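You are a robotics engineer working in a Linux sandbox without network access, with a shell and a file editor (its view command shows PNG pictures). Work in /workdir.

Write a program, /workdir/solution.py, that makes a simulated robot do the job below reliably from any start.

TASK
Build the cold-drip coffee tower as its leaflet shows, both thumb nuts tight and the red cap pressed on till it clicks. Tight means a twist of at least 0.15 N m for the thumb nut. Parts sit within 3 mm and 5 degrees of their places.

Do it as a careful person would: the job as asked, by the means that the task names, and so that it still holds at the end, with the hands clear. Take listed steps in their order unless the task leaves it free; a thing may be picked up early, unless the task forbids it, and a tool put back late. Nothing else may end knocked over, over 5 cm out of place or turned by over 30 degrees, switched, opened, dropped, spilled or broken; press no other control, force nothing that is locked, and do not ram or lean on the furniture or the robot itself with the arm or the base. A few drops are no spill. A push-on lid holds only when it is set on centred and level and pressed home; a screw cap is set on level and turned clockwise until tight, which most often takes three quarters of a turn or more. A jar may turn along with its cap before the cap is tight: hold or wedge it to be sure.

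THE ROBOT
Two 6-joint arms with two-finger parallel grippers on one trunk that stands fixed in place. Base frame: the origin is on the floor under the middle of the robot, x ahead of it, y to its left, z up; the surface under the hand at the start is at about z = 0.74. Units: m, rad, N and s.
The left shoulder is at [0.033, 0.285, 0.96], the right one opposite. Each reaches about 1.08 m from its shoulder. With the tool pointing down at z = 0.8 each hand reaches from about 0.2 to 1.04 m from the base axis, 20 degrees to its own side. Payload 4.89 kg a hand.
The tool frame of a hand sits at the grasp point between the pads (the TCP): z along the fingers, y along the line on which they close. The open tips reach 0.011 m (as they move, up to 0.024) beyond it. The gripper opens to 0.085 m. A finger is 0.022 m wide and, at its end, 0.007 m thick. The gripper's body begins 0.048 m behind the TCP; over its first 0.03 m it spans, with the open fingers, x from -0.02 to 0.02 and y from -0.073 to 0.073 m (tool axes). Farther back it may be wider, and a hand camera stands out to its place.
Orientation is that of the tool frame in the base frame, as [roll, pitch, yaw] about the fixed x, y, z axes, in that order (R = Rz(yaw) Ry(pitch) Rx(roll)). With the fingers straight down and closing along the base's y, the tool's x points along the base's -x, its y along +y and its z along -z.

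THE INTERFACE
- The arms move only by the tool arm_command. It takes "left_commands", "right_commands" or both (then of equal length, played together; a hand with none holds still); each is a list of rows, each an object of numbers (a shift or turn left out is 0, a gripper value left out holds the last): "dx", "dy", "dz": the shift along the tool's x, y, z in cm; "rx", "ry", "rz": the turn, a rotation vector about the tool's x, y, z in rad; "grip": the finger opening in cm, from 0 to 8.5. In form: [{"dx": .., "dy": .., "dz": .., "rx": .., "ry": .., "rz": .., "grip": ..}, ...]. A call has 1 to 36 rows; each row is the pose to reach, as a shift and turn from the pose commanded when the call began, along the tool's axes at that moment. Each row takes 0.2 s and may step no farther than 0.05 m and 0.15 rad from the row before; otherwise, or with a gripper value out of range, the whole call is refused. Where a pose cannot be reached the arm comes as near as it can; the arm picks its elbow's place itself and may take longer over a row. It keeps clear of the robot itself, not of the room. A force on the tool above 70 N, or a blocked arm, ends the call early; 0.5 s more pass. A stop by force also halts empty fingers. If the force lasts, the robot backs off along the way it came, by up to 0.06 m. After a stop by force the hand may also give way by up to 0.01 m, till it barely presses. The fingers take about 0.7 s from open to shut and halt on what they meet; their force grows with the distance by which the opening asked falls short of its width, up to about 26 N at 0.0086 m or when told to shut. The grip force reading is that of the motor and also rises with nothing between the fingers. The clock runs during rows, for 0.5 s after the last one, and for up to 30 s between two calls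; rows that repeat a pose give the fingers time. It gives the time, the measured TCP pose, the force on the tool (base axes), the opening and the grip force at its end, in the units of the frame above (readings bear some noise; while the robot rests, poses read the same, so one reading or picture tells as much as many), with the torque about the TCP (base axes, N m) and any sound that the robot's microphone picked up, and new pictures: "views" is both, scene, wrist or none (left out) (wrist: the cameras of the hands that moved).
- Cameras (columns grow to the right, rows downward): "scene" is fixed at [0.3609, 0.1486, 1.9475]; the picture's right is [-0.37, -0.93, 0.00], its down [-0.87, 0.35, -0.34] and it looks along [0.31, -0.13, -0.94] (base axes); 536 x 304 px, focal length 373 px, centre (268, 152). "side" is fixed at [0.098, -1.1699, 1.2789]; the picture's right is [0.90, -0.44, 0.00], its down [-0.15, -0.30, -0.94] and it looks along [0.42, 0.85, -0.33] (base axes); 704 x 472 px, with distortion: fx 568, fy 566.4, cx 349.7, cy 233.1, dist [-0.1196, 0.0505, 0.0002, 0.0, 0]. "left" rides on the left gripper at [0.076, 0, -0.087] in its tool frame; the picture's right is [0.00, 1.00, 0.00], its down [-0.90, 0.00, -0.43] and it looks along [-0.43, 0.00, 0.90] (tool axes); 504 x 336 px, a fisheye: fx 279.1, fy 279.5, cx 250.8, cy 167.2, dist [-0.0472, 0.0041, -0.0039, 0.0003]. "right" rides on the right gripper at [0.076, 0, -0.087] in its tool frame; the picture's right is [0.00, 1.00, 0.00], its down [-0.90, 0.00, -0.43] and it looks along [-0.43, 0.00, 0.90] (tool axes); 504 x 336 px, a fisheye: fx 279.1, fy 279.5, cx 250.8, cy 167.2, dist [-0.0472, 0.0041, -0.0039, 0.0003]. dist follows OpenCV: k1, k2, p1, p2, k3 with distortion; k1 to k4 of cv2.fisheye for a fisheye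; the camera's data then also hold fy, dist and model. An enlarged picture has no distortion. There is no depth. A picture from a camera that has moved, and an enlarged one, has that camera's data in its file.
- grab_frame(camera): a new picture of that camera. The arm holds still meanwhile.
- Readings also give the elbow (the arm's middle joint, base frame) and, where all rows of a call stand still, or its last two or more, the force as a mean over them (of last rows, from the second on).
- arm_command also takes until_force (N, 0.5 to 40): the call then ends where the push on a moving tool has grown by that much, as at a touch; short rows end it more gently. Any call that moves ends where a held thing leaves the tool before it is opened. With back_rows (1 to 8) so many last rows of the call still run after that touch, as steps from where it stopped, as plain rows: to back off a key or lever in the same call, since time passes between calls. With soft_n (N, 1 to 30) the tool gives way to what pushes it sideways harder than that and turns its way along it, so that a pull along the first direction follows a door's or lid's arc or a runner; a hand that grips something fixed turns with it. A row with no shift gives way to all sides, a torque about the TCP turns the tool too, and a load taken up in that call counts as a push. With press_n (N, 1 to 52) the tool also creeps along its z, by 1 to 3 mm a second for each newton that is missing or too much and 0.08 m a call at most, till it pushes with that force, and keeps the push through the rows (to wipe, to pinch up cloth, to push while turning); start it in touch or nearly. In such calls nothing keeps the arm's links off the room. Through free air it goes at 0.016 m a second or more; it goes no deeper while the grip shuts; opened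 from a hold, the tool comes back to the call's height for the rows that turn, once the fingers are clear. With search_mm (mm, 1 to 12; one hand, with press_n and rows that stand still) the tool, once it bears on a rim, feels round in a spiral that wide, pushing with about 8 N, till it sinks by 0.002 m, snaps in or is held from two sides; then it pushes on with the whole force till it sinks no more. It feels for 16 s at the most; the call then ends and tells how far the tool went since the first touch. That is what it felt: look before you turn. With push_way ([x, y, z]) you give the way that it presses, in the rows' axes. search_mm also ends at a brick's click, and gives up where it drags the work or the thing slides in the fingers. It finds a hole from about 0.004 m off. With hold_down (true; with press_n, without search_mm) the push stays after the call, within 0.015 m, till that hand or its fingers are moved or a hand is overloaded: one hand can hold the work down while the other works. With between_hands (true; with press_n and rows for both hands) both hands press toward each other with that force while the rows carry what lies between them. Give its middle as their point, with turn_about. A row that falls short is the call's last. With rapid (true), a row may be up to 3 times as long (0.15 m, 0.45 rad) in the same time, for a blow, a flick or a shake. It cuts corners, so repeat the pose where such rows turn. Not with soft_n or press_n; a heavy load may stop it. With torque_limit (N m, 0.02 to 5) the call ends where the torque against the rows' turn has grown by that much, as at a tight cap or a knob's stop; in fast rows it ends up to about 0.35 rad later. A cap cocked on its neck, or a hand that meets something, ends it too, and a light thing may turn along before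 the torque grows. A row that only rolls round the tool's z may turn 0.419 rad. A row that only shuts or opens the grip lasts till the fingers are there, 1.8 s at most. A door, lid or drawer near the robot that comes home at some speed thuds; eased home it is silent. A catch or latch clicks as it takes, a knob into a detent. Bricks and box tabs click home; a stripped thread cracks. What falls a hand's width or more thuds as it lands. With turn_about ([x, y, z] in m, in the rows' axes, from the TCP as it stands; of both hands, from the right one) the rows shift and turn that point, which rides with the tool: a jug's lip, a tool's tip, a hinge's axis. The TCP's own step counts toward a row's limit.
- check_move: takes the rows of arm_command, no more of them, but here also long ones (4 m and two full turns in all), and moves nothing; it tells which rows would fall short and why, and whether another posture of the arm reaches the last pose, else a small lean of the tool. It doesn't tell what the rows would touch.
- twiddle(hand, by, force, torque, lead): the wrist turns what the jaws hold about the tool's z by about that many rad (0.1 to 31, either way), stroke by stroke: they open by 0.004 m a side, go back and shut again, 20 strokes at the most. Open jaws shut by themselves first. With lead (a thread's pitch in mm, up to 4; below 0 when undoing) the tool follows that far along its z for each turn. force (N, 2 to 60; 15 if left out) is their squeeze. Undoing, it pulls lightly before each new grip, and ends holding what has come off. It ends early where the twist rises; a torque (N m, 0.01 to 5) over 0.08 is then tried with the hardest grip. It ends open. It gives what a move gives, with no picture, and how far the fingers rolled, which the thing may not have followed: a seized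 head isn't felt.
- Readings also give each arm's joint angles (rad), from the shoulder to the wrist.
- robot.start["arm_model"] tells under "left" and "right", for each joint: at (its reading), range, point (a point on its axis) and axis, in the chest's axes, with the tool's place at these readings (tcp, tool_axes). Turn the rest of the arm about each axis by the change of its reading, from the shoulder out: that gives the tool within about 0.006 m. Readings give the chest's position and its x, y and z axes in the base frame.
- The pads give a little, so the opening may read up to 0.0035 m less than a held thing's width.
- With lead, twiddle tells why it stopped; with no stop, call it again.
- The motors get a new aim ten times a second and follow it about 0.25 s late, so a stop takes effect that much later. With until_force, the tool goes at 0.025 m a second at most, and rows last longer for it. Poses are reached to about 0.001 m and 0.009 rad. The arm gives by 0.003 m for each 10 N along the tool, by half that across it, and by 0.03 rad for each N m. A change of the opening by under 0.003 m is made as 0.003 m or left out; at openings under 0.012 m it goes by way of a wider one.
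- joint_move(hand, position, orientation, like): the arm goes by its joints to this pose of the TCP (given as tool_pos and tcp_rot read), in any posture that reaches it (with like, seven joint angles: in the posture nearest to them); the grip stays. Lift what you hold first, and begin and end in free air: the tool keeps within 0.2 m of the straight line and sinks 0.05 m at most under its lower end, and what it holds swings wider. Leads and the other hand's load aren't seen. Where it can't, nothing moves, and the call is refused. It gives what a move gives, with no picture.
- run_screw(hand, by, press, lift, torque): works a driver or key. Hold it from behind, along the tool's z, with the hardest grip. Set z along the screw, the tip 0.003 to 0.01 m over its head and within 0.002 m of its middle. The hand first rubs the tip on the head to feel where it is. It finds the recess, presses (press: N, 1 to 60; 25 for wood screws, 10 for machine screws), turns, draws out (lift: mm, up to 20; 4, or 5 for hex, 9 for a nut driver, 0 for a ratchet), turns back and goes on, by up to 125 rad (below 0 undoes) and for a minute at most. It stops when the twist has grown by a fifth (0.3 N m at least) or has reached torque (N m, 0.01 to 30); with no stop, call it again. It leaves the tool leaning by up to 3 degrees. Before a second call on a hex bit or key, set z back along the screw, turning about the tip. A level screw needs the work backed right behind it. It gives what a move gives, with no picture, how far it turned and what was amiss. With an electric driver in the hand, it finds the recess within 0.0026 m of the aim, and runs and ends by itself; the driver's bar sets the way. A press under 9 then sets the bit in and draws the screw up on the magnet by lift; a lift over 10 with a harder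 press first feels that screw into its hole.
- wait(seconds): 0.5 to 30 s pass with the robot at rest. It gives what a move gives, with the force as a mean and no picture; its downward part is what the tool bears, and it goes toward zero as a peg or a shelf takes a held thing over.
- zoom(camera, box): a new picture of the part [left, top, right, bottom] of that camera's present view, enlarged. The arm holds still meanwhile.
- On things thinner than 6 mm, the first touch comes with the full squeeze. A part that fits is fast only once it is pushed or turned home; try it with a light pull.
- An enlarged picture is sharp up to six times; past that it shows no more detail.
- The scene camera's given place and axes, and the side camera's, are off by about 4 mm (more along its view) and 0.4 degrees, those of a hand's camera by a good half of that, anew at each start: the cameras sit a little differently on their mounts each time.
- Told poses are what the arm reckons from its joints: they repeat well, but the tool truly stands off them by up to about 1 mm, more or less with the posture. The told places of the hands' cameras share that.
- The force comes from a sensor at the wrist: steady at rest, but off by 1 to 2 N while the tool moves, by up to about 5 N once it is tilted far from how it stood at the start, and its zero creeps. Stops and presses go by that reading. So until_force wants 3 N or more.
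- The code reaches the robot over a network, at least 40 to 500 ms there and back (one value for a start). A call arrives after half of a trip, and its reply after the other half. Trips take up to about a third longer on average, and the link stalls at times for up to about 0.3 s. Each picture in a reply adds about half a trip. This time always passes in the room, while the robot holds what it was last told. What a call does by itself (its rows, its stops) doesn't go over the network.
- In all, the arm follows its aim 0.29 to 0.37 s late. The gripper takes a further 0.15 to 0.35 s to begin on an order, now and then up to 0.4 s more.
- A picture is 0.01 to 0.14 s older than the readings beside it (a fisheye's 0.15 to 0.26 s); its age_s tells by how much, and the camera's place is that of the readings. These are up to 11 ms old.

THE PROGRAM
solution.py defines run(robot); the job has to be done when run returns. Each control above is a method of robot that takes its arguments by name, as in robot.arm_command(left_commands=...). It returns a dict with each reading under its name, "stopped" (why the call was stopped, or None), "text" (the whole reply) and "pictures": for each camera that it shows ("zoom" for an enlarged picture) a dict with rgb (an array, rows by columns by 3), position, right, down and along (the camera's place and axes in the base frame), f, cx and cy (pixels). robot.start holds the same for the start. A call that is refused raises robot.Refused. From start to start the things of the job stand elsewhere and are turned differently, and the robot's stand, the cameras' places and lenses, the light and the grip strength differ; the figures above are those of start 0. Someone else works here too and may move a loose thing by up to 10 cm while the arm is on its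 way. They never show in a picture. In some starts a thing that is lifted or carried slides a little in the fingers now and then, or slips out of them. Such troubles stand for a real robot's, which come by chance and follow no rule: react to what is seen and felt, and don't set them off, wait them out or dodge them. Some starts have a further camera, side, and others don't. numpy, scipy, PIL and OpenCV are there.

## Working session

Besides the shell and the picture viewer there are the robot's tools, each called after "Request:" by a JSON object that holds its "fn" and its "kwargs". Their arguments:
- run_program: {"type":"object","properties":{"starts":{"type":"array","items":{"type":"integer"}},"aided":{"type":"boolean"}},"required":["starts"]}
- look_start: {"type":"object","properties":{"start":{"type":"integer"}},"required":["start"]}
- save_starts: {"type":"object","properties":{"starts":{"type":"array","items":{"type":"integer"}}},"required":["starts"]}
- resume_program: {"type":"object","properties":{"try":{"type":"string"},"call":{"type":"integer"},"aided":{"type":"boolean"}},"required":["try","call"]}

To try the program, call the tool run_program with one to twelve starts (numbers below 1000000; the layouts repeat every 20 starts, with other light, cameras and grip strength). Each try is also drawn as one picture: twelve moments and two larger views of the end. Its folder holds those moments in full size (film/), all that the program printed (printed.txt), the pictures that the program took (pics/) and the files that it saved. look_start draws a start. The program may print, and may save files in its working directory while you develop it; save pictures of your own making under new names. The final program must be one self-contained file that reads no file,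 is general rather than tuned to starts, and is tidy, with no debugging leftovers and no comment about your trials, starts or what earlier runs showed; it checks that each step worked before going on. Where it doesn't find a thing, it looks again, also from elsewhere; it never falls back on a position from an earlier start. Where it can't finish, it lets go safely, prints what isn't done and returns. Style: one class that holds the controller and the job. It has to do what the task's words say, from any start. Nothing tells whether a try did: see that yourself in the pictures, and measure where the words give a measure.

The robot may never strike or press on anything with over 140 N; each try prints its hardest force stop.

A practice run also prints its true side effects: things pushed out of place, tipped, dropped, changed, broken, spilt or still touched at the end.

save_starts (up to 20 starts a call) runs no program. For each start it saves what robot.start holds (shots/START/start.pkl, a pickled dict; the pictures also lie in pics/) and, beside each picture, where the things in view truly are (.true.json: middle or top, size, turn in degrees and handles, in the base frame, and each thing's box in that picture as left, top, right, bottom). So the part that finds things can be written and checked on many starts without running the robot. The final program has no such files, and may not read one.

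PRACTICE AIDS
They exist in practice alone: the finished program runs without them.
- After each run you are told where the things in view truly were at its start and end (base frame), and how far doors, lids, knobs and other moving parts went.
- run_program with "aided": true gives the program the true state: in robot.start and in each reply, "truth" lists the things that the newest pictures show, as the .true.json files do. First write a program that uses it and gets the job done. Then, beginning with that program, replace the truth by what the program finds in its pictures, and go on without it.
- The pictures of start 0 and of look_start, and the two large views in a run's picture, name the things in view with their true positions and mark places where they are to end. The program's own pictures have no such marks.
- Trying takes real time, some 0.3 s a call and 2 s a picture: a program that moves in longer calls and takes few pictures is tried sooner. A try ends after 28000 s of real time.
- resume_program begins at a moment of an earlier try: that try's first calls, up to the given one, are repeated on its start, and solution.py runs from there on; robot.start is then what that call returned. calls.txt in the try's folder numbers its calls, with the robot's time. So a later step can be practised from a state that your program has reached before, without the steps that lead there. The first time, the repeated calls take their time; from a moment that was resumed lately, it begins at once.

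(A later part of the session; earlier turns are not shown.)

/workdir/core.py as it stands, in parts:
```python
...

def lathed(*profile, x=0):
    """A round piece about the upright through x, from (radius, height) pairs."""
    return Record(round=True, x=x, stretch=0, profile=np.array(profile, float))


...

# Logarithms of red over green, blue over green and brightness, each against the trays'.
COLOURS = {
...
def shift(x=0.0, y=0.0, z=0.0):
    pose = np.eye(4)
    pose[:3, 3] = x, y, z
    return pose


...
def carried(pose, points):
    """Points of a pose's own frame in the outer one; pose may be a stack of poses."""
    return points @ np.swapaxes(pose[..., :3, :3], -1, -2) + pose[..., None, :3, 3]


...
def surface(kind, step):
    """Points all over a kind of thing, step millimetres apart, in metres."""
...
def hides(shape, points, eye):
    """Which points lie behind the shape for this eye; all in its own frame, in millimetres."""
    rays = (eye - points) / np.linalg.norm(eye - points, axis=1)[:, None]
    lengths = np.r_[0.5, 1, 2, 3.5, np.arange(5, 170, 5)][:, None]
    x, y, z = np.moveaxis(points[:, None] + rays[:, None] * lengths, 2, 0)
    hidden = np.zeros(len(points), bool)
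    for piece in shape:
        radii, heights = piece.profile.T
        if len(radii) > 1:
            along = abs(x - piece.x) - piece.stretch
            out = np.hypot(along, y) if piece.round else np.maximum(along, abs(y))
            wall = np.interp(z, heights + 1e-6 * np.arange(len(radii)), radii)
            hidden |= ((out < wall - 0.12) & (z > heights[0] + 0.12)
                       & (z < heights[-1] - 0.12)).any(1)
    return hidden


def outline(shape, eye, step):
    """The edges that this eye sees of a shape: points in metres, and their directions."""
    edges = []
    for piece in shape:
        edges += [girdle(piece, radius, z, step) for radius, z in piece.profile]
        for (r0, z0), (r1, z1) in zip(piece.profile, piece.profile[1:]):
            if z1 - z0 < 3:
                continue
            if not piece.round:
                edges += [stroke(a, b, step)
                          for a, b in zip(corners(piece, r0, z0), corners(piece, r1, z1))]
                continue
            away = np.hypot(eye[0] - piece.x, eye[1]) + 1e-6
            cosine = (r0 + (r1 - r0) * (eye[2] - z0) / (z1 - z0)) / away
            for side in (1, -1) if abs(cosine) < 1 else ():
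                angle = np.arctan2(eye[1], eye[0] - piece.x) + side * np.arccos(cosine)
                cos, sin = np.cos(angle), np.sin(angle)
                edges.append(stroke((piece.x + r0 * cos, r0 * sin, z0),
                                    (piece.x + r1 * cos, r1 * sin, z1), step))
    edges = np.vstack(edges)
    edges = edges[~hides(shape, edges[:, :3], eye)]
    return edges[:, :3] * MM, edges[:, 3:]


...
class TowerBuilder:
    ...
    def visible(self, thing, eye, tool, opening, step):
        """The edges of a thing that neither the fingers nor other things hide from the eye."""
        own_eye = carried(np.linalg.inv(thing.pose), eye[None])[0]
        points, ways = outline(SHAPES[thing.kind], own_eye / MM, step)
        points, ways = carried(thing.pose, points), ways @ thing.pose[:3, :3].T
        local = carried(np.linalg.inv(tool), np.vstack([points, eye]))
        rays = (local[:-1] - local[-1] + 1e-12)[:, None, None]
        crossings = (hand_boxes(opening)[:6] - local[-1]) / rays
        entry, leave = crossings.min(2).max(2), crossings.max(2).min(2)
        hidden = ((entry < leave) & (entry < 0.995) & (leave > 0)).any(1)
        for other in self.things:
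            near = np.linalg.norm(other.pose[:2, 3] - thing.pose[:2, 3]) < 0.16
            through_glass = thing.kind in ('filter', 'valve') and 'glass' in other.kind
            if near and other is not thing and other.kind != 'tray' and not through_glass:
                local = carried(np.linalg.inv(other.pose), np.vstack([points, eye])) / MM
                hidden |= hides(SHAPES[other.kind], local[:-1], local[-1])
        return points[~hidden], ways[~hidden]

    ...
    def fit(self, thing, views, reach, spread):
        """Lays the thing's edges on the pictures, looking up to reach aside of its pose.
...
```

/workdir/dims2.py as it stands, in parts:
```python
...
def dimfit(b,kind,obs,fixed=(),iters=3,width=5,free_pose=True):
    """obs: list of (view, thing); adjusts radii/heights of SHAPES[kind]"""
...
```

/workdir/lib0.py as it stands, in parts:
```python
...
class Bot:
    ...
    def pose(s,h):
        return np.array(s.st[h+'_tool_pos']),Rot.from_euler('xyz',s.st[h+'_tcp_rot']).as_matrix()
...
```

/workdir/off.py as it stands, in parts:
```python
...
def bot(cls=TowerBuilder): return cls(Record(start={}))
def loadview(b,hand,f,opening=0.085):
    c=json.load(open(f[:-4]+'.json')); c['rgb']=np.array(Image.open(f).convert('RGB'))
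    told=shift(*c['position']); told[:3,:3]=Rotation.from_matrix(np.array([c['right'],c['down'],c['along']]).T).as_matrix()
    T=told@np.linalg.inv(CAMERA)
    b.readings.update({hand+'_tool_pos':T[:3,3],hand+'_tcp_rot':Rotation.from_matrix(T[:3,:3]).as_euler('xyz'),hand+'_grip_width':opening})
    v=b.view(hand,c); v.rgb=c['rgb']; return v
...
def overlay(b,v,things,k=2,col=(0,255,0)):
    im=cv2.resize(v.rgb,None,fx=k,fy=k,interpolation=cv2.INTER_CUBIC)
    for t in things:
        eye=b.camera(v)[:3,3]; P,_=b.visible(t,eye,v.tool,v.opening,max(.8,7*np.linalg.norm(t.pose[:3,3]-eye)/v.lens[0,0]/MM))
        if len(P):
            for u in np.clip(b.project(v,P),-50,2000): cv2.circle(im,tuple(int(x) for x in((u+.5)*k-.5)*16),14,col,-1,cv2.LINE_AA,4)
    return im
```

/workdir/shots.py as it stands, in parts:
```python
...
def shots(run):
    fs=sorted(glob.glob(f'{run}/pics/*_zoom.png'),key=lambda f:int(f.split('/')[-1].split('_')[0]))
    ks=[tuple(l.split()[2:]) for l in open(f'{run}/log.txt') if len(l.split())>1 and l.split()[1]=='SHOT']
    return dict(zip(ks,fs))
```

View /workdir/pics/a.png

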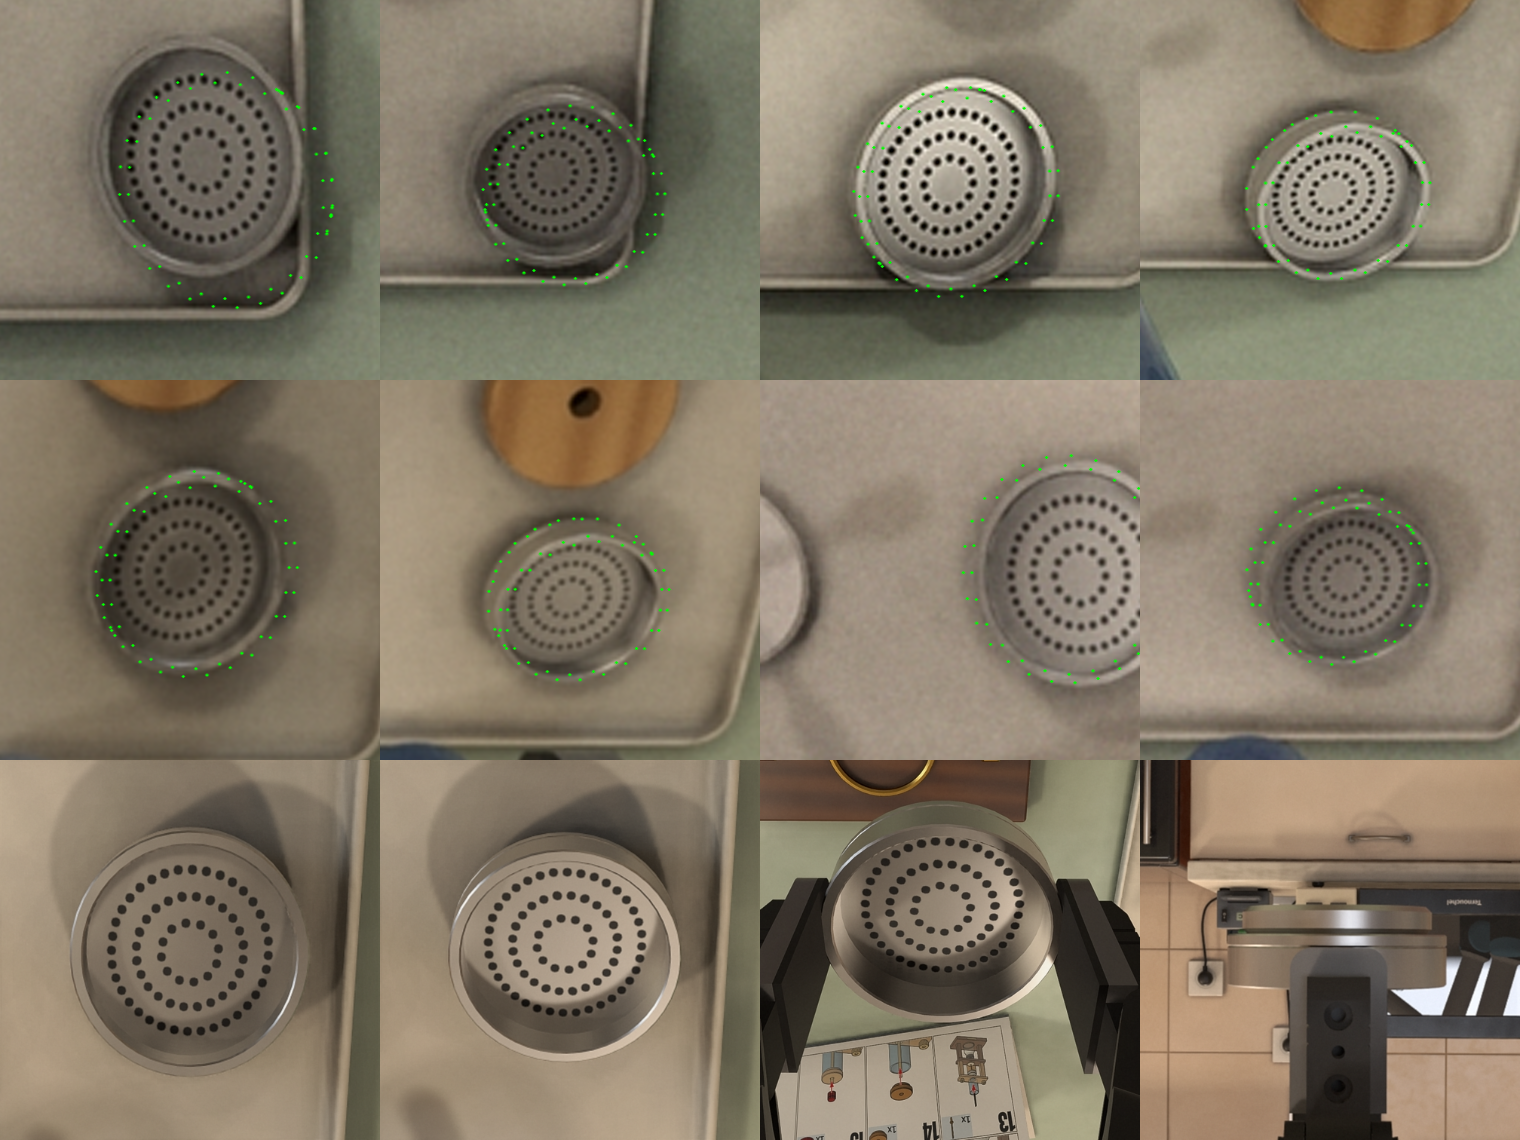

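```bash
cd /workdir && python - <<'E'
s=open('core.py').read()
a=s.index("def lathed("); b=s.index("# Logarithms")
s=s[:a]+'''def lathed(*profile, x=0, solid=True):
    """A round piece or hole about the upright through x, from (radius, height) pairs."""
    return Record(round=True, x=x, stretch=0, solid=solid, profile=np.array(profile, float))


def squared(*profile, x=0, stretch=0, solid=True):
    """A square piece or hole from (half width, height) pairs, drawn out along x by stretch."""
    return Record(round=False, x=x, stretch=stretch, solid=solid, profile=np.array(profile, float))


# A piece with one pair only is a line on the surface.
SHAPES = {
    'tray': [squared((133, 0), (133, 12), stretch=30), squared((129.5, 12), stretch=30)],
    'base': [squared((62, 6.5), (62, 21.2), stretch=43), lathed((38, 22.4), (38, 27.6)),
             *[squared((6, 22.4), (6, 42.8), (4.8, 46), x=x) for x in (75, -75)]],
    'pale shelf': [squared((29, 0), (29, 12), stretch=63), lathed((19.8, 0), (19.8, 12), solid=False),
                   *[lathed((5.2, 0), (5.2, 12), x=x, solid=False) for x in (75, -75)]],
    'dark shelf': [squared((29, 0), (29, 12), stretch=63), lathed((17.3, 0), (17.3, 12), solid=False),
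                   *[squared((7.2, 0), (7.2, 12), x=x, solid=False) for x in (75, -75)]],
    'blue glass': [lathed((19, 0), (19, 22.5), (28, 22.5), (28, 102)),
                   lathed((25, 26), (25, 102), solid=False)],
    'amber glass': [lathed((16.5, 0), (16.5, 22.3), (28, 22.3), (28, 88)),
                    lathed((25, 26), (25, 88), solid=False)],
    'lid': [lathed((24.4, 0), (24.4, 7.5), (29, 7.5), (29, 16.5), (27.8, 18)), lathed((5, 18))],
    'collar': [lathed((20.4, 0), (20.4, 8), (25, 8), (25, 19)), lathed((13, 19))],
    'spreader': [lathed((24.4, 0), (24.4, 7), (28, 7), (28, 20)), lathed((25.7, 9), (25.7, 20), solid=False),
                 *[lathed((ring + side, 9)) for ring in (7.6, 14.2, 19.8) for side in (-1, 1)]],
    'lower post': [squared((12, 0), (12, 108), (6, 108), (6, 139), (4.8, 142))],
    'upper post': [squared((12, 0), (12, 101.5)), lathed((4, 101.5), (4, 122), (3, 123))],
    'cap': [lathed((10, 0), (10, 16))],
    'valve': [lathed((5.4, 0), (5.4, 28), (11, 28), (11, 32.7), (4, 32.7), (4, 129.5))],
    'nut': [lathed((9, 0), (9, 4), (12.7, 4), (12.7, 15.6)), lathed((4.8, 16))],
    'filter': [lathed((24, 0), (24, 5), (2.5, 5), (2.5, 43.7), (6.5, 43.7), (6.5, 57))],
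    'carafe': [lathed((33, 0), (33, 49), (24, 64.5), (24, 80)), lathed((21, 80))],
}

'''+s[b:]
s=s.replace('''    hidden = np.zeros(len(points), bool)
    for piece in shape:
        radii, heights = piece.profile.T
        if len(radii) > 1:
            along = abs(x - piece.x) - piece.stretch
            out = np.hypot(along, y) if piece.round else np.maximum(along, abs(y))
            wall = np.interp(z, heights + 1e-6 * np.arange(len(radii)), radii)
            hidden |= ((out < wall - 0.12) & (z > heights[0] + 0.12)
                       & (z < heights[-1] - 0.12)).any(1)
    return hidden
''','''    filled = np.zeros(x.shape, bool)
    for piece in shape:
        radii, heights = piece.profile.T
        if len(radii) > 1:
            skin = 0.12 if piece.solid else -0.12
            along = abs(x - piece.x) - piece.stretch
            out = np.hypot(along, y) if piece.round else np.maximum(along, abs(y))
            wall = np.interp(z, heights + 1e-6 * np.arange(len(radii)), radii)
            filled[(out < wall - skin) & (z > heights[0] + skin) & (z < heights[-1] - skin)] = piece.solid
    return filled.any(1)
''')
s=s.replace("            if z1 - z0 < 3:\n","            if z1 - z0 < 3.5 or not piece.solid:\n")
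s=s.replace("""            through_glass = thing.kind in ('filter', 'valve') and 'glass' in other.kind
            if near and other is not thing and other.kind != 'tray' and not through_glass:""","""            if near and other is not thing and other.kind != 'tray':""")
s=s.replace("        points, ways = carried(thing.pose, points), ways @ thing.pose[:3, :3].T\n        local","        points, ways = carried(thing.pose, points), ways @ thing.pose[:3, :3].T\n        local")
open('core.py','w').write(s)
E
cat > t6.py <<'E'
from dims2 import *
S=shots('runs/008_start2'); obs=[]; b=bot()
for k,p,w in(('above',[0.569,0.507,.744],.075),('oblique',[0.569,0.507,.744],.075),('own',[.6,.14,.99],.0555)):
    v=loadview(b,'left',S['spreader',k],w); t=Record(kind='spreader',pose=shift(*p),zs=.003,ts=.01); print(b.fit(t,[v],.007,(.003,.01))); obs.append((b,v,t))
for i in range(3): dimfit(None,'spreader',obs,{('r',28),('z',20),('z',0)},width=8)
Image.fromarray(np.hstack([overlay(b,v,[t],1) for b,v,t in obs])).save('pics/a.png')
E
python t6.py
```

```text
0.5129389762878418
0.5628007054328918
0.5642370581626892
spreader [[[24.28, 0.0], [24.28, 8.01], [28.0, 8.01], [28.0, 20.0]], [[25.48, 9.83], [25.48, 20.0]], [[6.15, 9.83]], [[7.89, 9.83]], [[13.27, 9.83]], [[14.03, 9.83]], [[18.37, 9.83]], [[20.13, 9.83]]] q 0.77
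   support {(0, 0): 0.7, (0, 0.5): 0.52, (0, 2): 0.61, (0, 2.5): 0.46, (0, 3): 0.94, (1, 0): 0.85, (1, 1): 0.82, (2, 0): 0.93, (3, 0): 0.76, (4, 0): 0.01, (5, 0): 0.79, (6, 0): 0.92, (7, 0): 0.85}
spreader [[[24.21, -0.0], [24.21, 8.43], [28.0, 8.43], [28.0, 20.0]], [[25.41, 9.99], [25.41, 20.0]], [[6.14, 9.99]], [[7.86, 9.99]], [[14.02, 9.99]], [[14.0, 9.99]], [[18.32, 9.99]], [[20.07, 9.99]]] q 0.83
   support {(0, 0): 0.88, (0, 0.5): 0.3, (0, 2): 0.64, (0, 2.5): 0.59, (0, 3): 0.94, (1, 0): 0.82, (1, 1): 0.84, (2, 0): 0.96, (3, 0): 0.75, (4, 0): 0.79, (5, 0): 0.78, (6, 0): 0.92, (7, 0): 0.84}
spreader [[[24.42, 0.0], [24.42, 8.52], [28.0, 8.52], [28.0, 20.0]], [[25.4, 10.02], [25.4, 20.0]], [[6.13, 10.02]], [[7.86, 10.02]], [[13.99, 10.02]], [[13.97, 10.02]], [[18.3, 10.02]], [[20.06, 10.02]]] q 0.85
   support {(0, 0): 0.85, (0, 0.5): 0.5, (0, 2): 0.77, (0, 2.5): 0.65, (0, 3): 0.94, (1, 0): 0.82, (1, 1): 0.86, (2, 0): 0.99, (3, 0): 0.76, (4, 0): 0.78, (5, 0): 0.76, (6, 0): 0.91, (7, 0): 0.85}
```

View /workdir/pics/a.png

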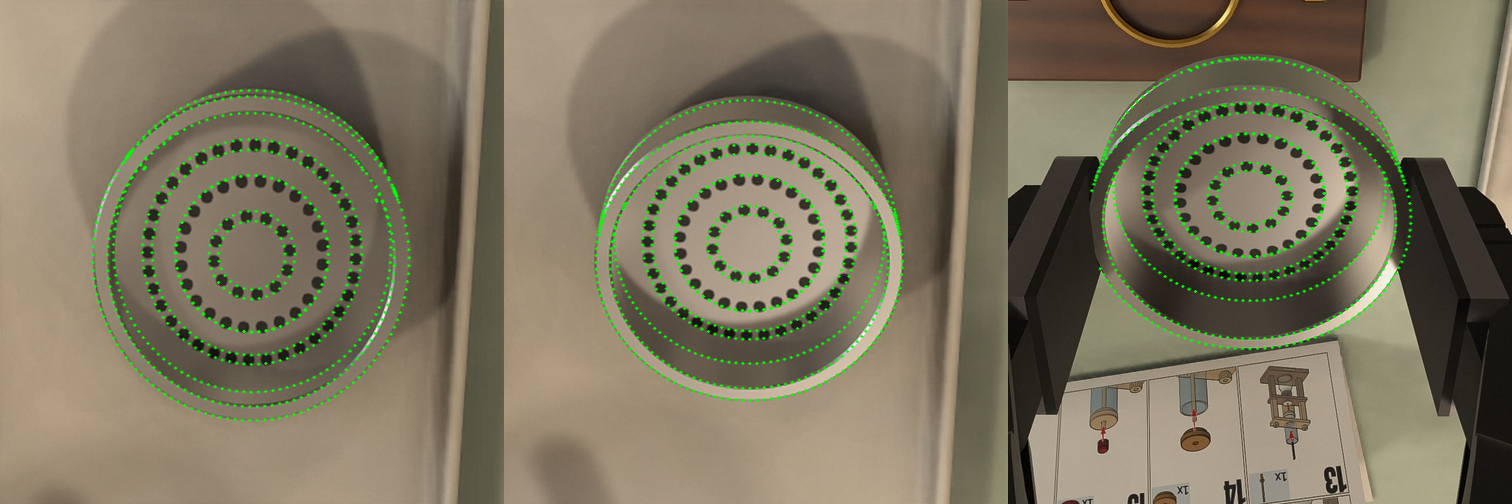

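```bash
cd /workdir && wc -l core.py && cat core.py | head -420
```

```text
567 core.py
"""Builds the cold-drip coffee tower of the leaflet, guided by the two hand cameras.

Every part is known by its shape. Its pose comes from laying that shape's edges on enlarged
pictures; grasps and paths are planned on a height map of all things found. Poses are 4 x 4
matrices in the robot's base frame, in metres; shapes are drawn in millimetres.
"""
from functools import lru_cache
from types import SimpleNamespace as Record

import cv2
import numpy as np
from scipy import fft, ndimage, optimize
from scipy.spatial.transform import Rotation

MM = 1e-3
TABLE = 0.74
SIDES = {'left': 1, 'right': -1}
CAMERA = np.array([[0, -0.9026, -0.4305, 0.0755], [1, 0, 0, 0],
                   [0, -0.4305, 0.9026, -0.0877], [0, 0, 0, 1]])
DOWN = np.diag([-1.0, 1, -1, 1])
CELL, CELLS, CORNER = 0.002, (384, 720), np.array([0.34, -0.68])


def lathed(*profile, x=0, solid=True):
    """A round piece or hole about the upright through x, from (radius, height) pairs."""
    return Record(round=True, x=x, stretch=0, solid=solid, profile=np.array(profile, float))


def squared(*profile, x=0, stretch=0, solid=True):
    """A square piece or hole from (half width, height) pairs, drawn out along x by stretch."""
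    return Record(round=False, x=x, stretch=stretch, solid=solid, profile=np.array(profile, float))


# A piece with one pair only is a line on the surface.
SHAPES = {
    'tray': [squared((133, 0), (133, 12), stretch=30), squared((129.5, 12), stretch=30)],
    'base': [squared((62, 6.5), (62, 21.2), stretch=43), lathed((38, 22.4), (38, 27.6)),
             *[squared((6, 22.4), (6, 42.8), (4.8, 46), x=x) for x in (75, -75)]],
    'pale shelf': [squared((29, 0), (29, 12), stretch=63), lathed((19.8, 0), (19.8, 12), solid=False),
                   *[lathed((5.2, 0), (5.2, 12), x=x, solid=False) for x in (75, -75)]],
    'dark shelf': [squared((29, 0), (29, 12), stretch=63), lathed((17.3, 0), (17.3, 12), solid=False),
                   *[squared((7.2, 0), (7.2, 12), x=x, solid=False) for x in (75, -75)]],
    'blue glass': [lathed((19, 0), (19, 22.5), (28, 22.5), (28, 102)),
                   lathed((25, 26), (25, 102), solid=False)],
    'amber glass': [lathed((16.5, 0), (16.5, 22.3), (28, 22.3), (28, 88)),
                    lathed((25, 26), (25, 88), solid=False)],
    'lid': [lathed((24.4, 0), (24.4, 7.5), (29, 7.5), (29, 16.5), (27.8, 18)), lathed((5, 18))],
    'collar': [lathed((20.4, 0), (20.4, 8), (25, 8), (25, 19)), lathed((13, 19))],
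    'spreader': [lathed((24.4, 0), (24.4, 7), (28, 7), (28, 20)), lathed((25.7, 9), (25.7, 20), solid=False),
                 *[lathed((ring + side, 9)) for ring in (7.6, 14.2, 19.8) for side in (-1, 1)]],
    'lower post': [squared((12, 0), (12, 108), (6, 108), (6, 139), (4.8, 142))],
    'upper post': [squared((12, 0), (12, 101.5)), lathed((4, 101.5), (4, 122), (3, 123))],
    'cap': [lathed((10, 0), (10, 16))],
    'valve': [lathed((5.4, 0), (5.4, 28), (11, 28), (11, 32.7), (4, 32.7), (4, 129.5))],
    'nut': [lathed((9, 0), (9, 4), (12.7, 4), (12.7, 15.6)), lathed((4.8, 16))],
    'filter': [lathed((24, 0), (24, 5), (2.5, 5), (2.5, 43.7), (6.5, 43.7), (6.5, 57))],
    'carafe': [lathed((33, 0), (33, 49), (24, 64.5), (24, 80)), lathed((21, 80))],
}

# Logarithms of red over green, blue over green and brightness, each against the trays'.
COLOURS = {
    'pale shelf': (0.16, -0.21, -0.1), 'dark shelf': (0.11, -0.03, -0.5),
    'blue glass': (-0.17, 0.2, -0.35), 'amber glass': (0.24, -0.14, -0.55),
    'lid': (0.19, -0.24, -0.25), 'collar': (-0.03, 0.07, -0.85), 'spreader': (-0.01, 0.02, -0.2),
    'lower post': (0.09, -0.1, -0.65), 'upper post': (0.13, -0.21, -0.35),
    'cap': (0.66, 0.05, -0.45), 'valve': (0.13, -0.34, -0.4), 'nut': (0.11, -0.44, -0.4),
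    'filter': (-0.01, 0.02, 0.0), 'carafe': (-0.05, 0.02, -0.1),
}


def shift(x=0.0, y=0.0, z=0.0):
    pose = np.eye(4)
    pose[:3, 3] = x, y, z
    return pose


def turn(x=0.0, y=0.0, z=0.0):
    pose = np.eye(4)
    pose[:3, :3] = Rotation.from_rotvec([x, y, z]).as_matrix()
    return pose


def nudged(pose, change):
    """The pose shifted by change[:3] and turned about its origin by change[3:], in base axes."""
    moved = turn(*change[3:]) @ pose
    moved[:3, 3] = pose[:3, 3] + change[:3]
    return moved


def difference(pose, origin):
    """The change that nudges origin to pose."""
    spin = Rotation.from_matrix(pose[:3, :3] @ origin[:3, :3].T).as_rotvec()
    return np.r_[pose[:3, 3] - origin[:3, 3], spin]


def carried(pose, points):
    """Points of a pose's own frame in the outer one; pose may be a stack of poses."""
    return points @ np.swapaxes(pose[..., :3, :3], -1, -2) + pose[..., None, :3, 3]


def hand_pose(point, heading, lean=0.0):
    """A tool that points down at point, camera behind, its fingers leaning toward heading."""
    return shift(*point) @ turn(z=heading) @ turn(y=-lean) @ DOWN


def fingertip(opening):
    """How far the fingertips reach beyond the tool point at this opening."""
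    return np.sqrt(0.0572 ** 2 - (opening / 2 - 0.005) ** 2) - 0.0321


def hand_boxes(opening):
    """Low and high corners of the boxes that make up a hand, in the tool frame."""
    half, end = opening / 2 / MM, fingertip(opening) / MM
    finger = np.array([[(-11, half, end - 38), (11, half + 7, end)],
                       [(-8, half + 7, end - 38), (8, half + 14, end - 6)],
                       [(-14, half, end - 60), (14, half + 31, end - 40)]])
    body = [[(-20, -72, -95), (20, 72, -48)], [(-53, -38, -190), (38, 38, -88)],
            [(38, -15, -130), (97, 15, -88)], [(-60, -60, -300), (60, 60, -190)]]
    return np.sort(np.vstack([finger, finger * [1, -1, 1], body]), axis=1) * MM


def hand_points(opening):
    """Points all over a hand's surface, in the tool frame."""
    points = []
    for low, high in hand_boxes(opening):
        step = np.clip(np.max(high - low) / 12, 0.003, 0.008)
        axes = [np.linspace(a, b, int((b - a) / step) + 2) for a, b in zip(low, high)]
        grid = np.stack(np.meshgrid(*axes), -1).reshape(-1, 3)
        points.append(grid[((grid == low) | (grid == high)).any(1)])
    return np.vstack(points)


def stroke(start, end, step):
    """Points along a straight edge, each with the edge's direction."""
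    span = np.subtract(end, start)
    count = int(np.linalg.norm(span) / step) + 1
    points = start + (np.arange(count)[:, None] + 0.5) / count * span
    return np.c_[points, np.tile(span / (np.linalg.norm(span) + 1e-9), (count, 1))]


def corners(piece, radius, z):
    return [(piece.x + a * (radius + piece.stretch), b * radius, z)
            for a, b in ((1, 1), (-1, 1), (-1, -1), (1, -1))]


def girdle(piece, radius, z, step):
    """Points round a piece at one height, each with the edge's direction."""
    if not piece.round:
        ends = corners(piece, radius, z)
        return np.vstack([stroke(ends[i - 1], ends[i], step) for i in range(4)])
    angle = np.linspace(0, 2 * np.pi, max(12, int(2 * np.pi * radius / step)), endpoint=False)
    cos, sin = np.cos(angle), np.sin(angle)
    return np.c_[piece.x + radius * cos, radius * sin, 0 * cos + z, -sin, cos, 0 * cos]


@lru_cache
def surface(kind, step):
    """Points all over a kind of thing, step millimetres apart, in metres."""
    rings = []
    for piece in SHAPES[kind]:
        line = np.vstack([(0, piece.profile[0, 1]), piece.profile, (0, piece.profile[-1, 1])])
        for start, end in zip(line, line[1:]):
            for radius, z in np.linspace(start, end, int(np.hypot(*(end - start)) / step) + 2):
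                rings.append(girdle(piece, radius, z, step)[:, :3])
    return np.vstack(rings) * MM


def cells_of(points):
    """Where points lie in the maps of the table."""
    cells = np.clip(np.rint((points[..., :2] - CORNER) / CELL), 0, np.subtract(CELLS, 1)).astype(int)
    return cells[..., 0], cells[..., 1]


def widened(heights, cells):
    return cv2.dilate(heights, cv2.getStructuringElement(cv2.MORPH_ELLIPSE, (2 * cells + 1,) * 2))


def headings(kind, step):
    """Turns about the upright, step degrees apart, that show a kind of thing differently."""
    piece = SHAPES[kind][0]
    return [0.0] if piece.round else np.radians(np.arange(0, 180 if piece.stretch else 90, step))


def hides(shape, points, eye):
    """Which points lie behind the shape for this eye; all in its own frame, in millimetres."""
    rays = (eye - points) / np.linalg.norm(eye - points, axis=1)[:, None]
    lengths = np.r_[0.5, 1, 2, 3.5, np.arange(5, 170, 5)][:, None]
    x, y, z = np.moveaxis(points[:, None] + rays[:, None] * lengths, 2, 0)
    filled = np.zeros(x.shape, bool)
    for piece in shape:
        radii, heights = piece.profile.T
        if len(radii) > 1:
            skin = 0.12 if piece.solid else -0.12
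            along = abs(x - piece.x) - piece.stretch
            out = np.hypot(along, y) if piece.round else np.maximum(along, abs(y))
            wall = np.interp(z, heights + 1e-6 * np.arange(len(radii)), radii)
            filled[(out < wall - skin) & (z > heights[0] + skin) & (z < heights[-1] - skin)] = piece.solid
    return filled.any(1)


def outline(shape, eye, step):
    """The edges that this eye sees of a shape: points in metres, and their directions."""
    edges = []
    for piece in shape:
        edges += [girdle(piece, radius, z, step) for radius, z in piece.profile]
        for (r0, z0), (r1, z1) in zip(piece.profile, piece.profile[1:]):
            if z1 - z0 < 3.5 or not piece.solid:
                continue
            if not piece.round:
                edges += [stroke(a, b, step)
                          for a, b in zip(corners(piece, r0, z0), corners(piece, r1, z1))]
                continue
            away = np.hypot(eye[0] - piece.x, eye[1]) + 1e-6
            cosine = (r0 + (r1 - r0) * (eye[2] - z0) / (z1 - z0)) / away
            for side in (1, -1) if abs(cosine) < 1 else ():
                angle = np.arctan2(eye[1], eye[0] - piece.x) + side * np.arccos(cosine)
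                cos, sin = np.cos(angle), np.sin(angle)
                edges.append(stroke((piece.x + r0 * cos, r0 * sin, z0),
                                    (piece.x + r1 * cos, r1 * sin, z1), step))
    edges = np.vstack(edges)
    edges = edges[~hides(shape, edges[:, :3], eye)]
    return edges[:, :3] * MM, edges[:, 3:]


def best_slide(motion, strengths, reach):
    """The level shift within reach that lays most edge points on edges of the pictures."""
    width = strengths.shape[1] // 2
    pixels = max(1.5, width / 20)
    blurred = ndimage.gaussian_filter1d(np.pad(strengths, ((0, 0), (1, 1))), 0.6 * pixels, axis=1)
    blurred[:, [0, -1]] = 0
    count = int(reach * np.percentile(abs(motion[:, :2]), 90) / pixels) + 1
    slides = np.stack(np.meshgrid(*[np.linspace(-reach, reach, 2 * count + 1)] * 2), -1).reshape(-1, 2)
    columns = np.clip(np.rint(slides @ motion[:, :2].T).astype(int) + width + 1, 0, 2 * width + 2)
    return np.r_[slides[blurred[np.arange(len(blurred)), columns].sum(1).argmax()], 0, 0, 0, 0]


def arm_state(hand, poses):
    """The arm's spare reach and its wrist's roll at these tool poses."""
    side, along = SIDES[hand], poses[..., :3, 2]
    wrist = poses[..., :3, 3] - 0.242 * along - [0.06, 0.42 * side, 0.96]
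    span = np.maximum(np.hypot(wrist[..., 0], wrist[..., 1]), 0.14)
    plane = np.arctan2(wrist[..., 1], wrist[..., 0]) + side * np.arcsin(0.134 / span)
    across = np.stack([-np.sin(plane), np.cos(plane), 0 * plane], -1)
    link = np.cross(along, across)
    link /= np.linalg.norm(link, axis=-1, keepdims=True)
    spare = 0.817 - np.linalg.norm(wrist - 0.1 * link + 0.134 * side * across, axis=-1)
    roll = np.arctan2((poses[..., :3, 1] * link).sum(-1), -(poses[..., :3, 0] * link).sum(-1))
    return spare, roll


def reachable(hand, poses, margin=0.012):
    spare, roll = arm_state(hand, poses)
    return (spare > margin) & (abs(roll) < 3.02 - 10 * margin)


class TowerBuilder:
    """The controller and the job."""

    def __init__(self, robot):
        self.robot = robot
        self.readings = dict(robot.start)
        self.mounts = {hand: np.eye(4) for hand in SIDES}
        self.tints = {hand: np.zeros(3) for hand in SIDES}
        self.things = []

    # ---- The robot ----

    def call(self, control, **arguments):
        reply = getattr(self.robot, control)(**arguments)
        self.readings.update(reply)
        return reply

    def tool(self, hand):
        pose = shift(*self.readings[hand + '_tool_pos'])
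        pose[:3, :3] = Rotation.from_euler('xyz', self.readings[hand + '_tcp_rot']).as_matrix()
        return pose

    def opening(self, hand):
        return float(np.clip(self.readings[hand + '_grip_width'], 0, 0.085))

    def follow(self, hand, poses, opening=None, **options):
        """Moves the tool through the poses, a row each; gives the reason if it was stopped."""
        start = self.tool(hand)
        for first in range(0, len(poses), 22):
            back, rows = np.linalg.inv(start), []
            for start in poses[first:first + 22]:
                step = difference(back @ start, np.eye(4)) * [100, 100, 100, 1, 1, 1]
                rows.append(dict(zip(('dx', 'dy', 'dz', 'rx', 'ry', 'rz'), map(float, step))))
                if opening is not None:
                    rows[-1]['grip'] = float(opening * 100)
            stopped = self.call('arm_command', **{hand + '_commands': rows}, **options)['stopped']
            if stopped:
                return stopped
        return None

    def line(self, hand, goal):
        """Poses straight from the tool to goal, rolling the way round that the wrist allows."""
        start = self.tool(hand)
        change = start[:3, :3].T @ goal[:3, :3]
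        roll = np.arctan2(change[1, 0] - change[0, 1], change[0, 0] + change[1, 1])
        way = difference(goal @ turn(z=-roll), start)
        for roll in (roll, roll - np.copysign(2 * np.pi, roll)):
            count = int(max(np.linalg.norm(way[:3]) * 100, np.linalg.norm(way[3:]) * 20, abs(roll) * 20))
            poses = np.array([nudged(start, way * t) @ turn(z=roll * t)
                              for t in np.linspace(0, 1, count + 2)])
            if abs(np.diff(arm_state(hand, poses)[1])).max() < np.pi:
                break
        return poses

    def glide(self, hand, poses, opening=None):
        """Runs along densely set poses, easing in and out."""
        steps = np.array([difference(b, a) for a, b in zip(poses, poses[1:])])
        rows = np.maximum(np.linalg.norm(steps[:, :3], axis=1) / 0.04,
                          np.linalg.norm(steps[:, 3:], axis=1) / 0.125)
        passed = np.r_[0, np.cumsum(rows + 1e-9)]
        count = int(np.ceil(passed[-1])) + 2
        pace = np.minimum(np.minimum(np.arange(count) + 1, np.arange(count, 0, -1)), 2.5)
        marks = np.interp(np.cumsum(pace) / pace.sum() * passed[-1], passed, np.arange(len(poses)))
        marks = np.minimum(marks, len(steps) - 1e-9)
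        return self.follow(hand, [nudged(poses[int(m)], steps[int(m)] * (m % 1)) for m in marks], opening)

    # ---- Pictures ----

    def enlarge(self, hand, box):
        picture = self.call('zoom', camera=hand, box=[float(edge) for edge in box])['pictures']['zoom']
        return self.view(hand, picture)

    def view(self, hand, picture):
        told = shift(*picture['position'])
        axes = np.array([picture['right'], picture['down'], picture['along']]).T
        told[:3, :3] = Rotation.from_matrix(axes).as_matrix()
        lens = np.array([[picture['f'], 0, picture['cx'] - 0.5],
                         [0, picture.get('fy', picture['f']), picture['cy'] - 0.5], [0, 0, 1]])
        image = cv2.GaussianBlur(np.log(np.asarray(picture['rgb'], np.float32) + 25), (0, 0), 0.9)
        grain = 2.2 * np.percentile(np.linalg.norm(np.diff(cv2.blur(image, (1, 7)), axis=1), axis=2), 40) + 0.001
        return Record(hand=hand, told=told, lens=lens, image=image, grain=grain,
                      white=np.percentile(image[::4, ::4].mean(2), 80),
                      tool=self.tool(hand), opening=self.opening(hand))

    def look(self, hand, points):
        """An enlarged picture that takes in these points."""
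        camera = self.tool(hand) @ CAMERA
        rays = carried(np.linalg.inv(camera), points)
        out = np.hypot(rays[:, 0], rays[:, 1]) + 1e-9
        angle = np.arctan2(out, rays[:, 2])
        pixels = rays[:, :2] * (279.3 * angle * (1 - 0.047 * angle ** 2) / out)[:, None] + [251, 167]
        low, high = pixels.min(0), pixels.max(0)
        half = np.minimum(max(np.max(high - low) / 2 + 12, 42), [252, 168])
        middle = np.clip((low + high) / 2, half, [504, 336] - half)
        return self.enlarge(hand, np.r_[middle - half, middle + half])

    def camera(self, view):
        return view.told @ self.mounts[view.hand]

    def project(self, view, points):
        rays = carried(np.linalg.inv(self.camera(view)), points) @ view.lens.T
        return rays[:, :2] / np.maximum(rays[:, 2:], 1e-6)

    def visible(self, thing, eye, tool, opening, step):
        """The edges of a thing that neither the fingers nor other things hide from the eye."""
        own_eye = carried(np.linalg.inv(thing.pose), eye[None])[0]
        points, ways = outline(SHAPES[thing.kind], own_eye / MM, step)
        points, ways = carried(thing.pose, points), ways @ thing.pose[:3, :3].T
        local = carried(np.linalg.inv(tool), np.vstack([points, eye]))
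        rays = (local[:-1] - local[-1] + 1e-12)[:, None, None]
        crossings = (hand_boxes(opening)[:6] - local[-1]) / rays
        entry, leave = crossings.min(2).max(2), crossings.max(2).min(2)
        hidden = ((entry < leave) & (entry < 0.995) & (leave > 0)).any(1)
        for other in self.things:
            near = np.linalg.norm(other.pose[:2, 3] - thing.pose[:2, 3]) < 0.16
            if near and other is not thing and other.kind != 'tray':
                local = carried(np.linalg.inv(other.pose), np.vstack([points, eye])) / MM
                hidden |= hides(SHAPES[other.kind], local[:-1], local[-1])
        return points[~hidden], ways[~hidden]

    def edges(self, view, thing, width):
        """Looks across each edge of the thing in a picture, width pixels to either side.

        Gives how far each edge point moves as the thing is nudged, in pixels, and the offsets
        and strengths of the picture's own edges there.
        """
        eye = self.camera(view)[:3, 3]
        step = max(0.8, 7 * np.linalg.norm(thing.pose[:3, 3] - eye) / view.lens[0, 0] / MM)
        points, ways = self.visible(thing, eye, view.tool, view.opening, step)
        pixels = self.project(view, points)
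        inside = ((pixels > 3) & (pixels < np.array(view.image.shape[1::-1]) - 4)).all(1)
        if inside.sum() < 12:
            return None
        points, ways, pixels = points[inside], ways[inside], pixels[inside]
        slopes = np.stack([self.project(view, points + axis * 1e-4) - pixels for axis in np.eye(3)], 2) / 1e-4
        along = np.einsum('nij,nj->ni', slopes, ways)
        along /= np.linalg.norm(along, axis=1)[:, None] + 1e-9
        across = along[:, ::-1] * [-1, 1]
        motion = np.einsum('ni,nij->nj', across, slopes)
        probes = pixels[:, None] + across[:, None] * np.arange(-width - 1.5, width + 2)[:, None]
        colours = sum(cv2.remap(view.image, (probes + along[:, None] * k).astype(np.float32), None,
                                cv2.INTER_LINEAR, borderMode=cv2.BORDER_REPLICATE) for k in (-3, -1, 1, 3))
        contrast = np.linalg.norm(np.diff(colours / 4, axis=1), axis=2)
        before, at, after = contrast[:, :-2], contrast[:, 1:-1], contrast[:, 2:]
        strengths = np.clip(1 - view.grain / (at + 1e-9), 0, 1) * (at >= before) * (at > after)
        fraction = 0.5 * (before - after) / np.minimum(before - 2 * at + after, -1e-9)
        offsets = np.arange(-width, width + 1) + np.clip(fraction, -0.5, 0.5)
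        return np.c_[motion, np.cross(points - thing.pose[:3, 3], motion)], offsets, strengths

    def fit(self, thing, views, reach, spread):
        """Lays the thing's edges on the pictures, looking up to reach aside of its pose.

        spread tells how far its height and its tilt may be off. Updates the pose and gives the
        share of the edges that the pictures confirm.
        """
        expected = thing.pose
        stiffness = np.array([0.02, 0.02, spread[0], spread[1], spread[1], 0.1]) ** -2.0
        for stage in range(3):
            scale = max(view.lens[0, 0] / np.linalg.norm(view.told[:3, 3] - expected[:3, 3]) for view in views)
            width = int(reach * scale * 1.3) + 4
            found = [edges for edges in (self.edges(view, thing, width) for view in views) if edges]
            if not found:
                thing.pose = expected
                return 0.0
            motion, offsets, strengths = map(np.vstack, zip(*found))
```

```bash
cd /workdir && ls
```

```text
core.py
dev_head.py
dims.py
dims2.py
dump.py
lib0.py
mont.py
off.py
ortho.py
pics
prof.py
runs
shapes.py
shots
shots.py
solution.py
start0
t1.py
t2.py
t3.py
t4.py
t5.py
t6.py
tail_collect.py
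truth.py
vis.py
```

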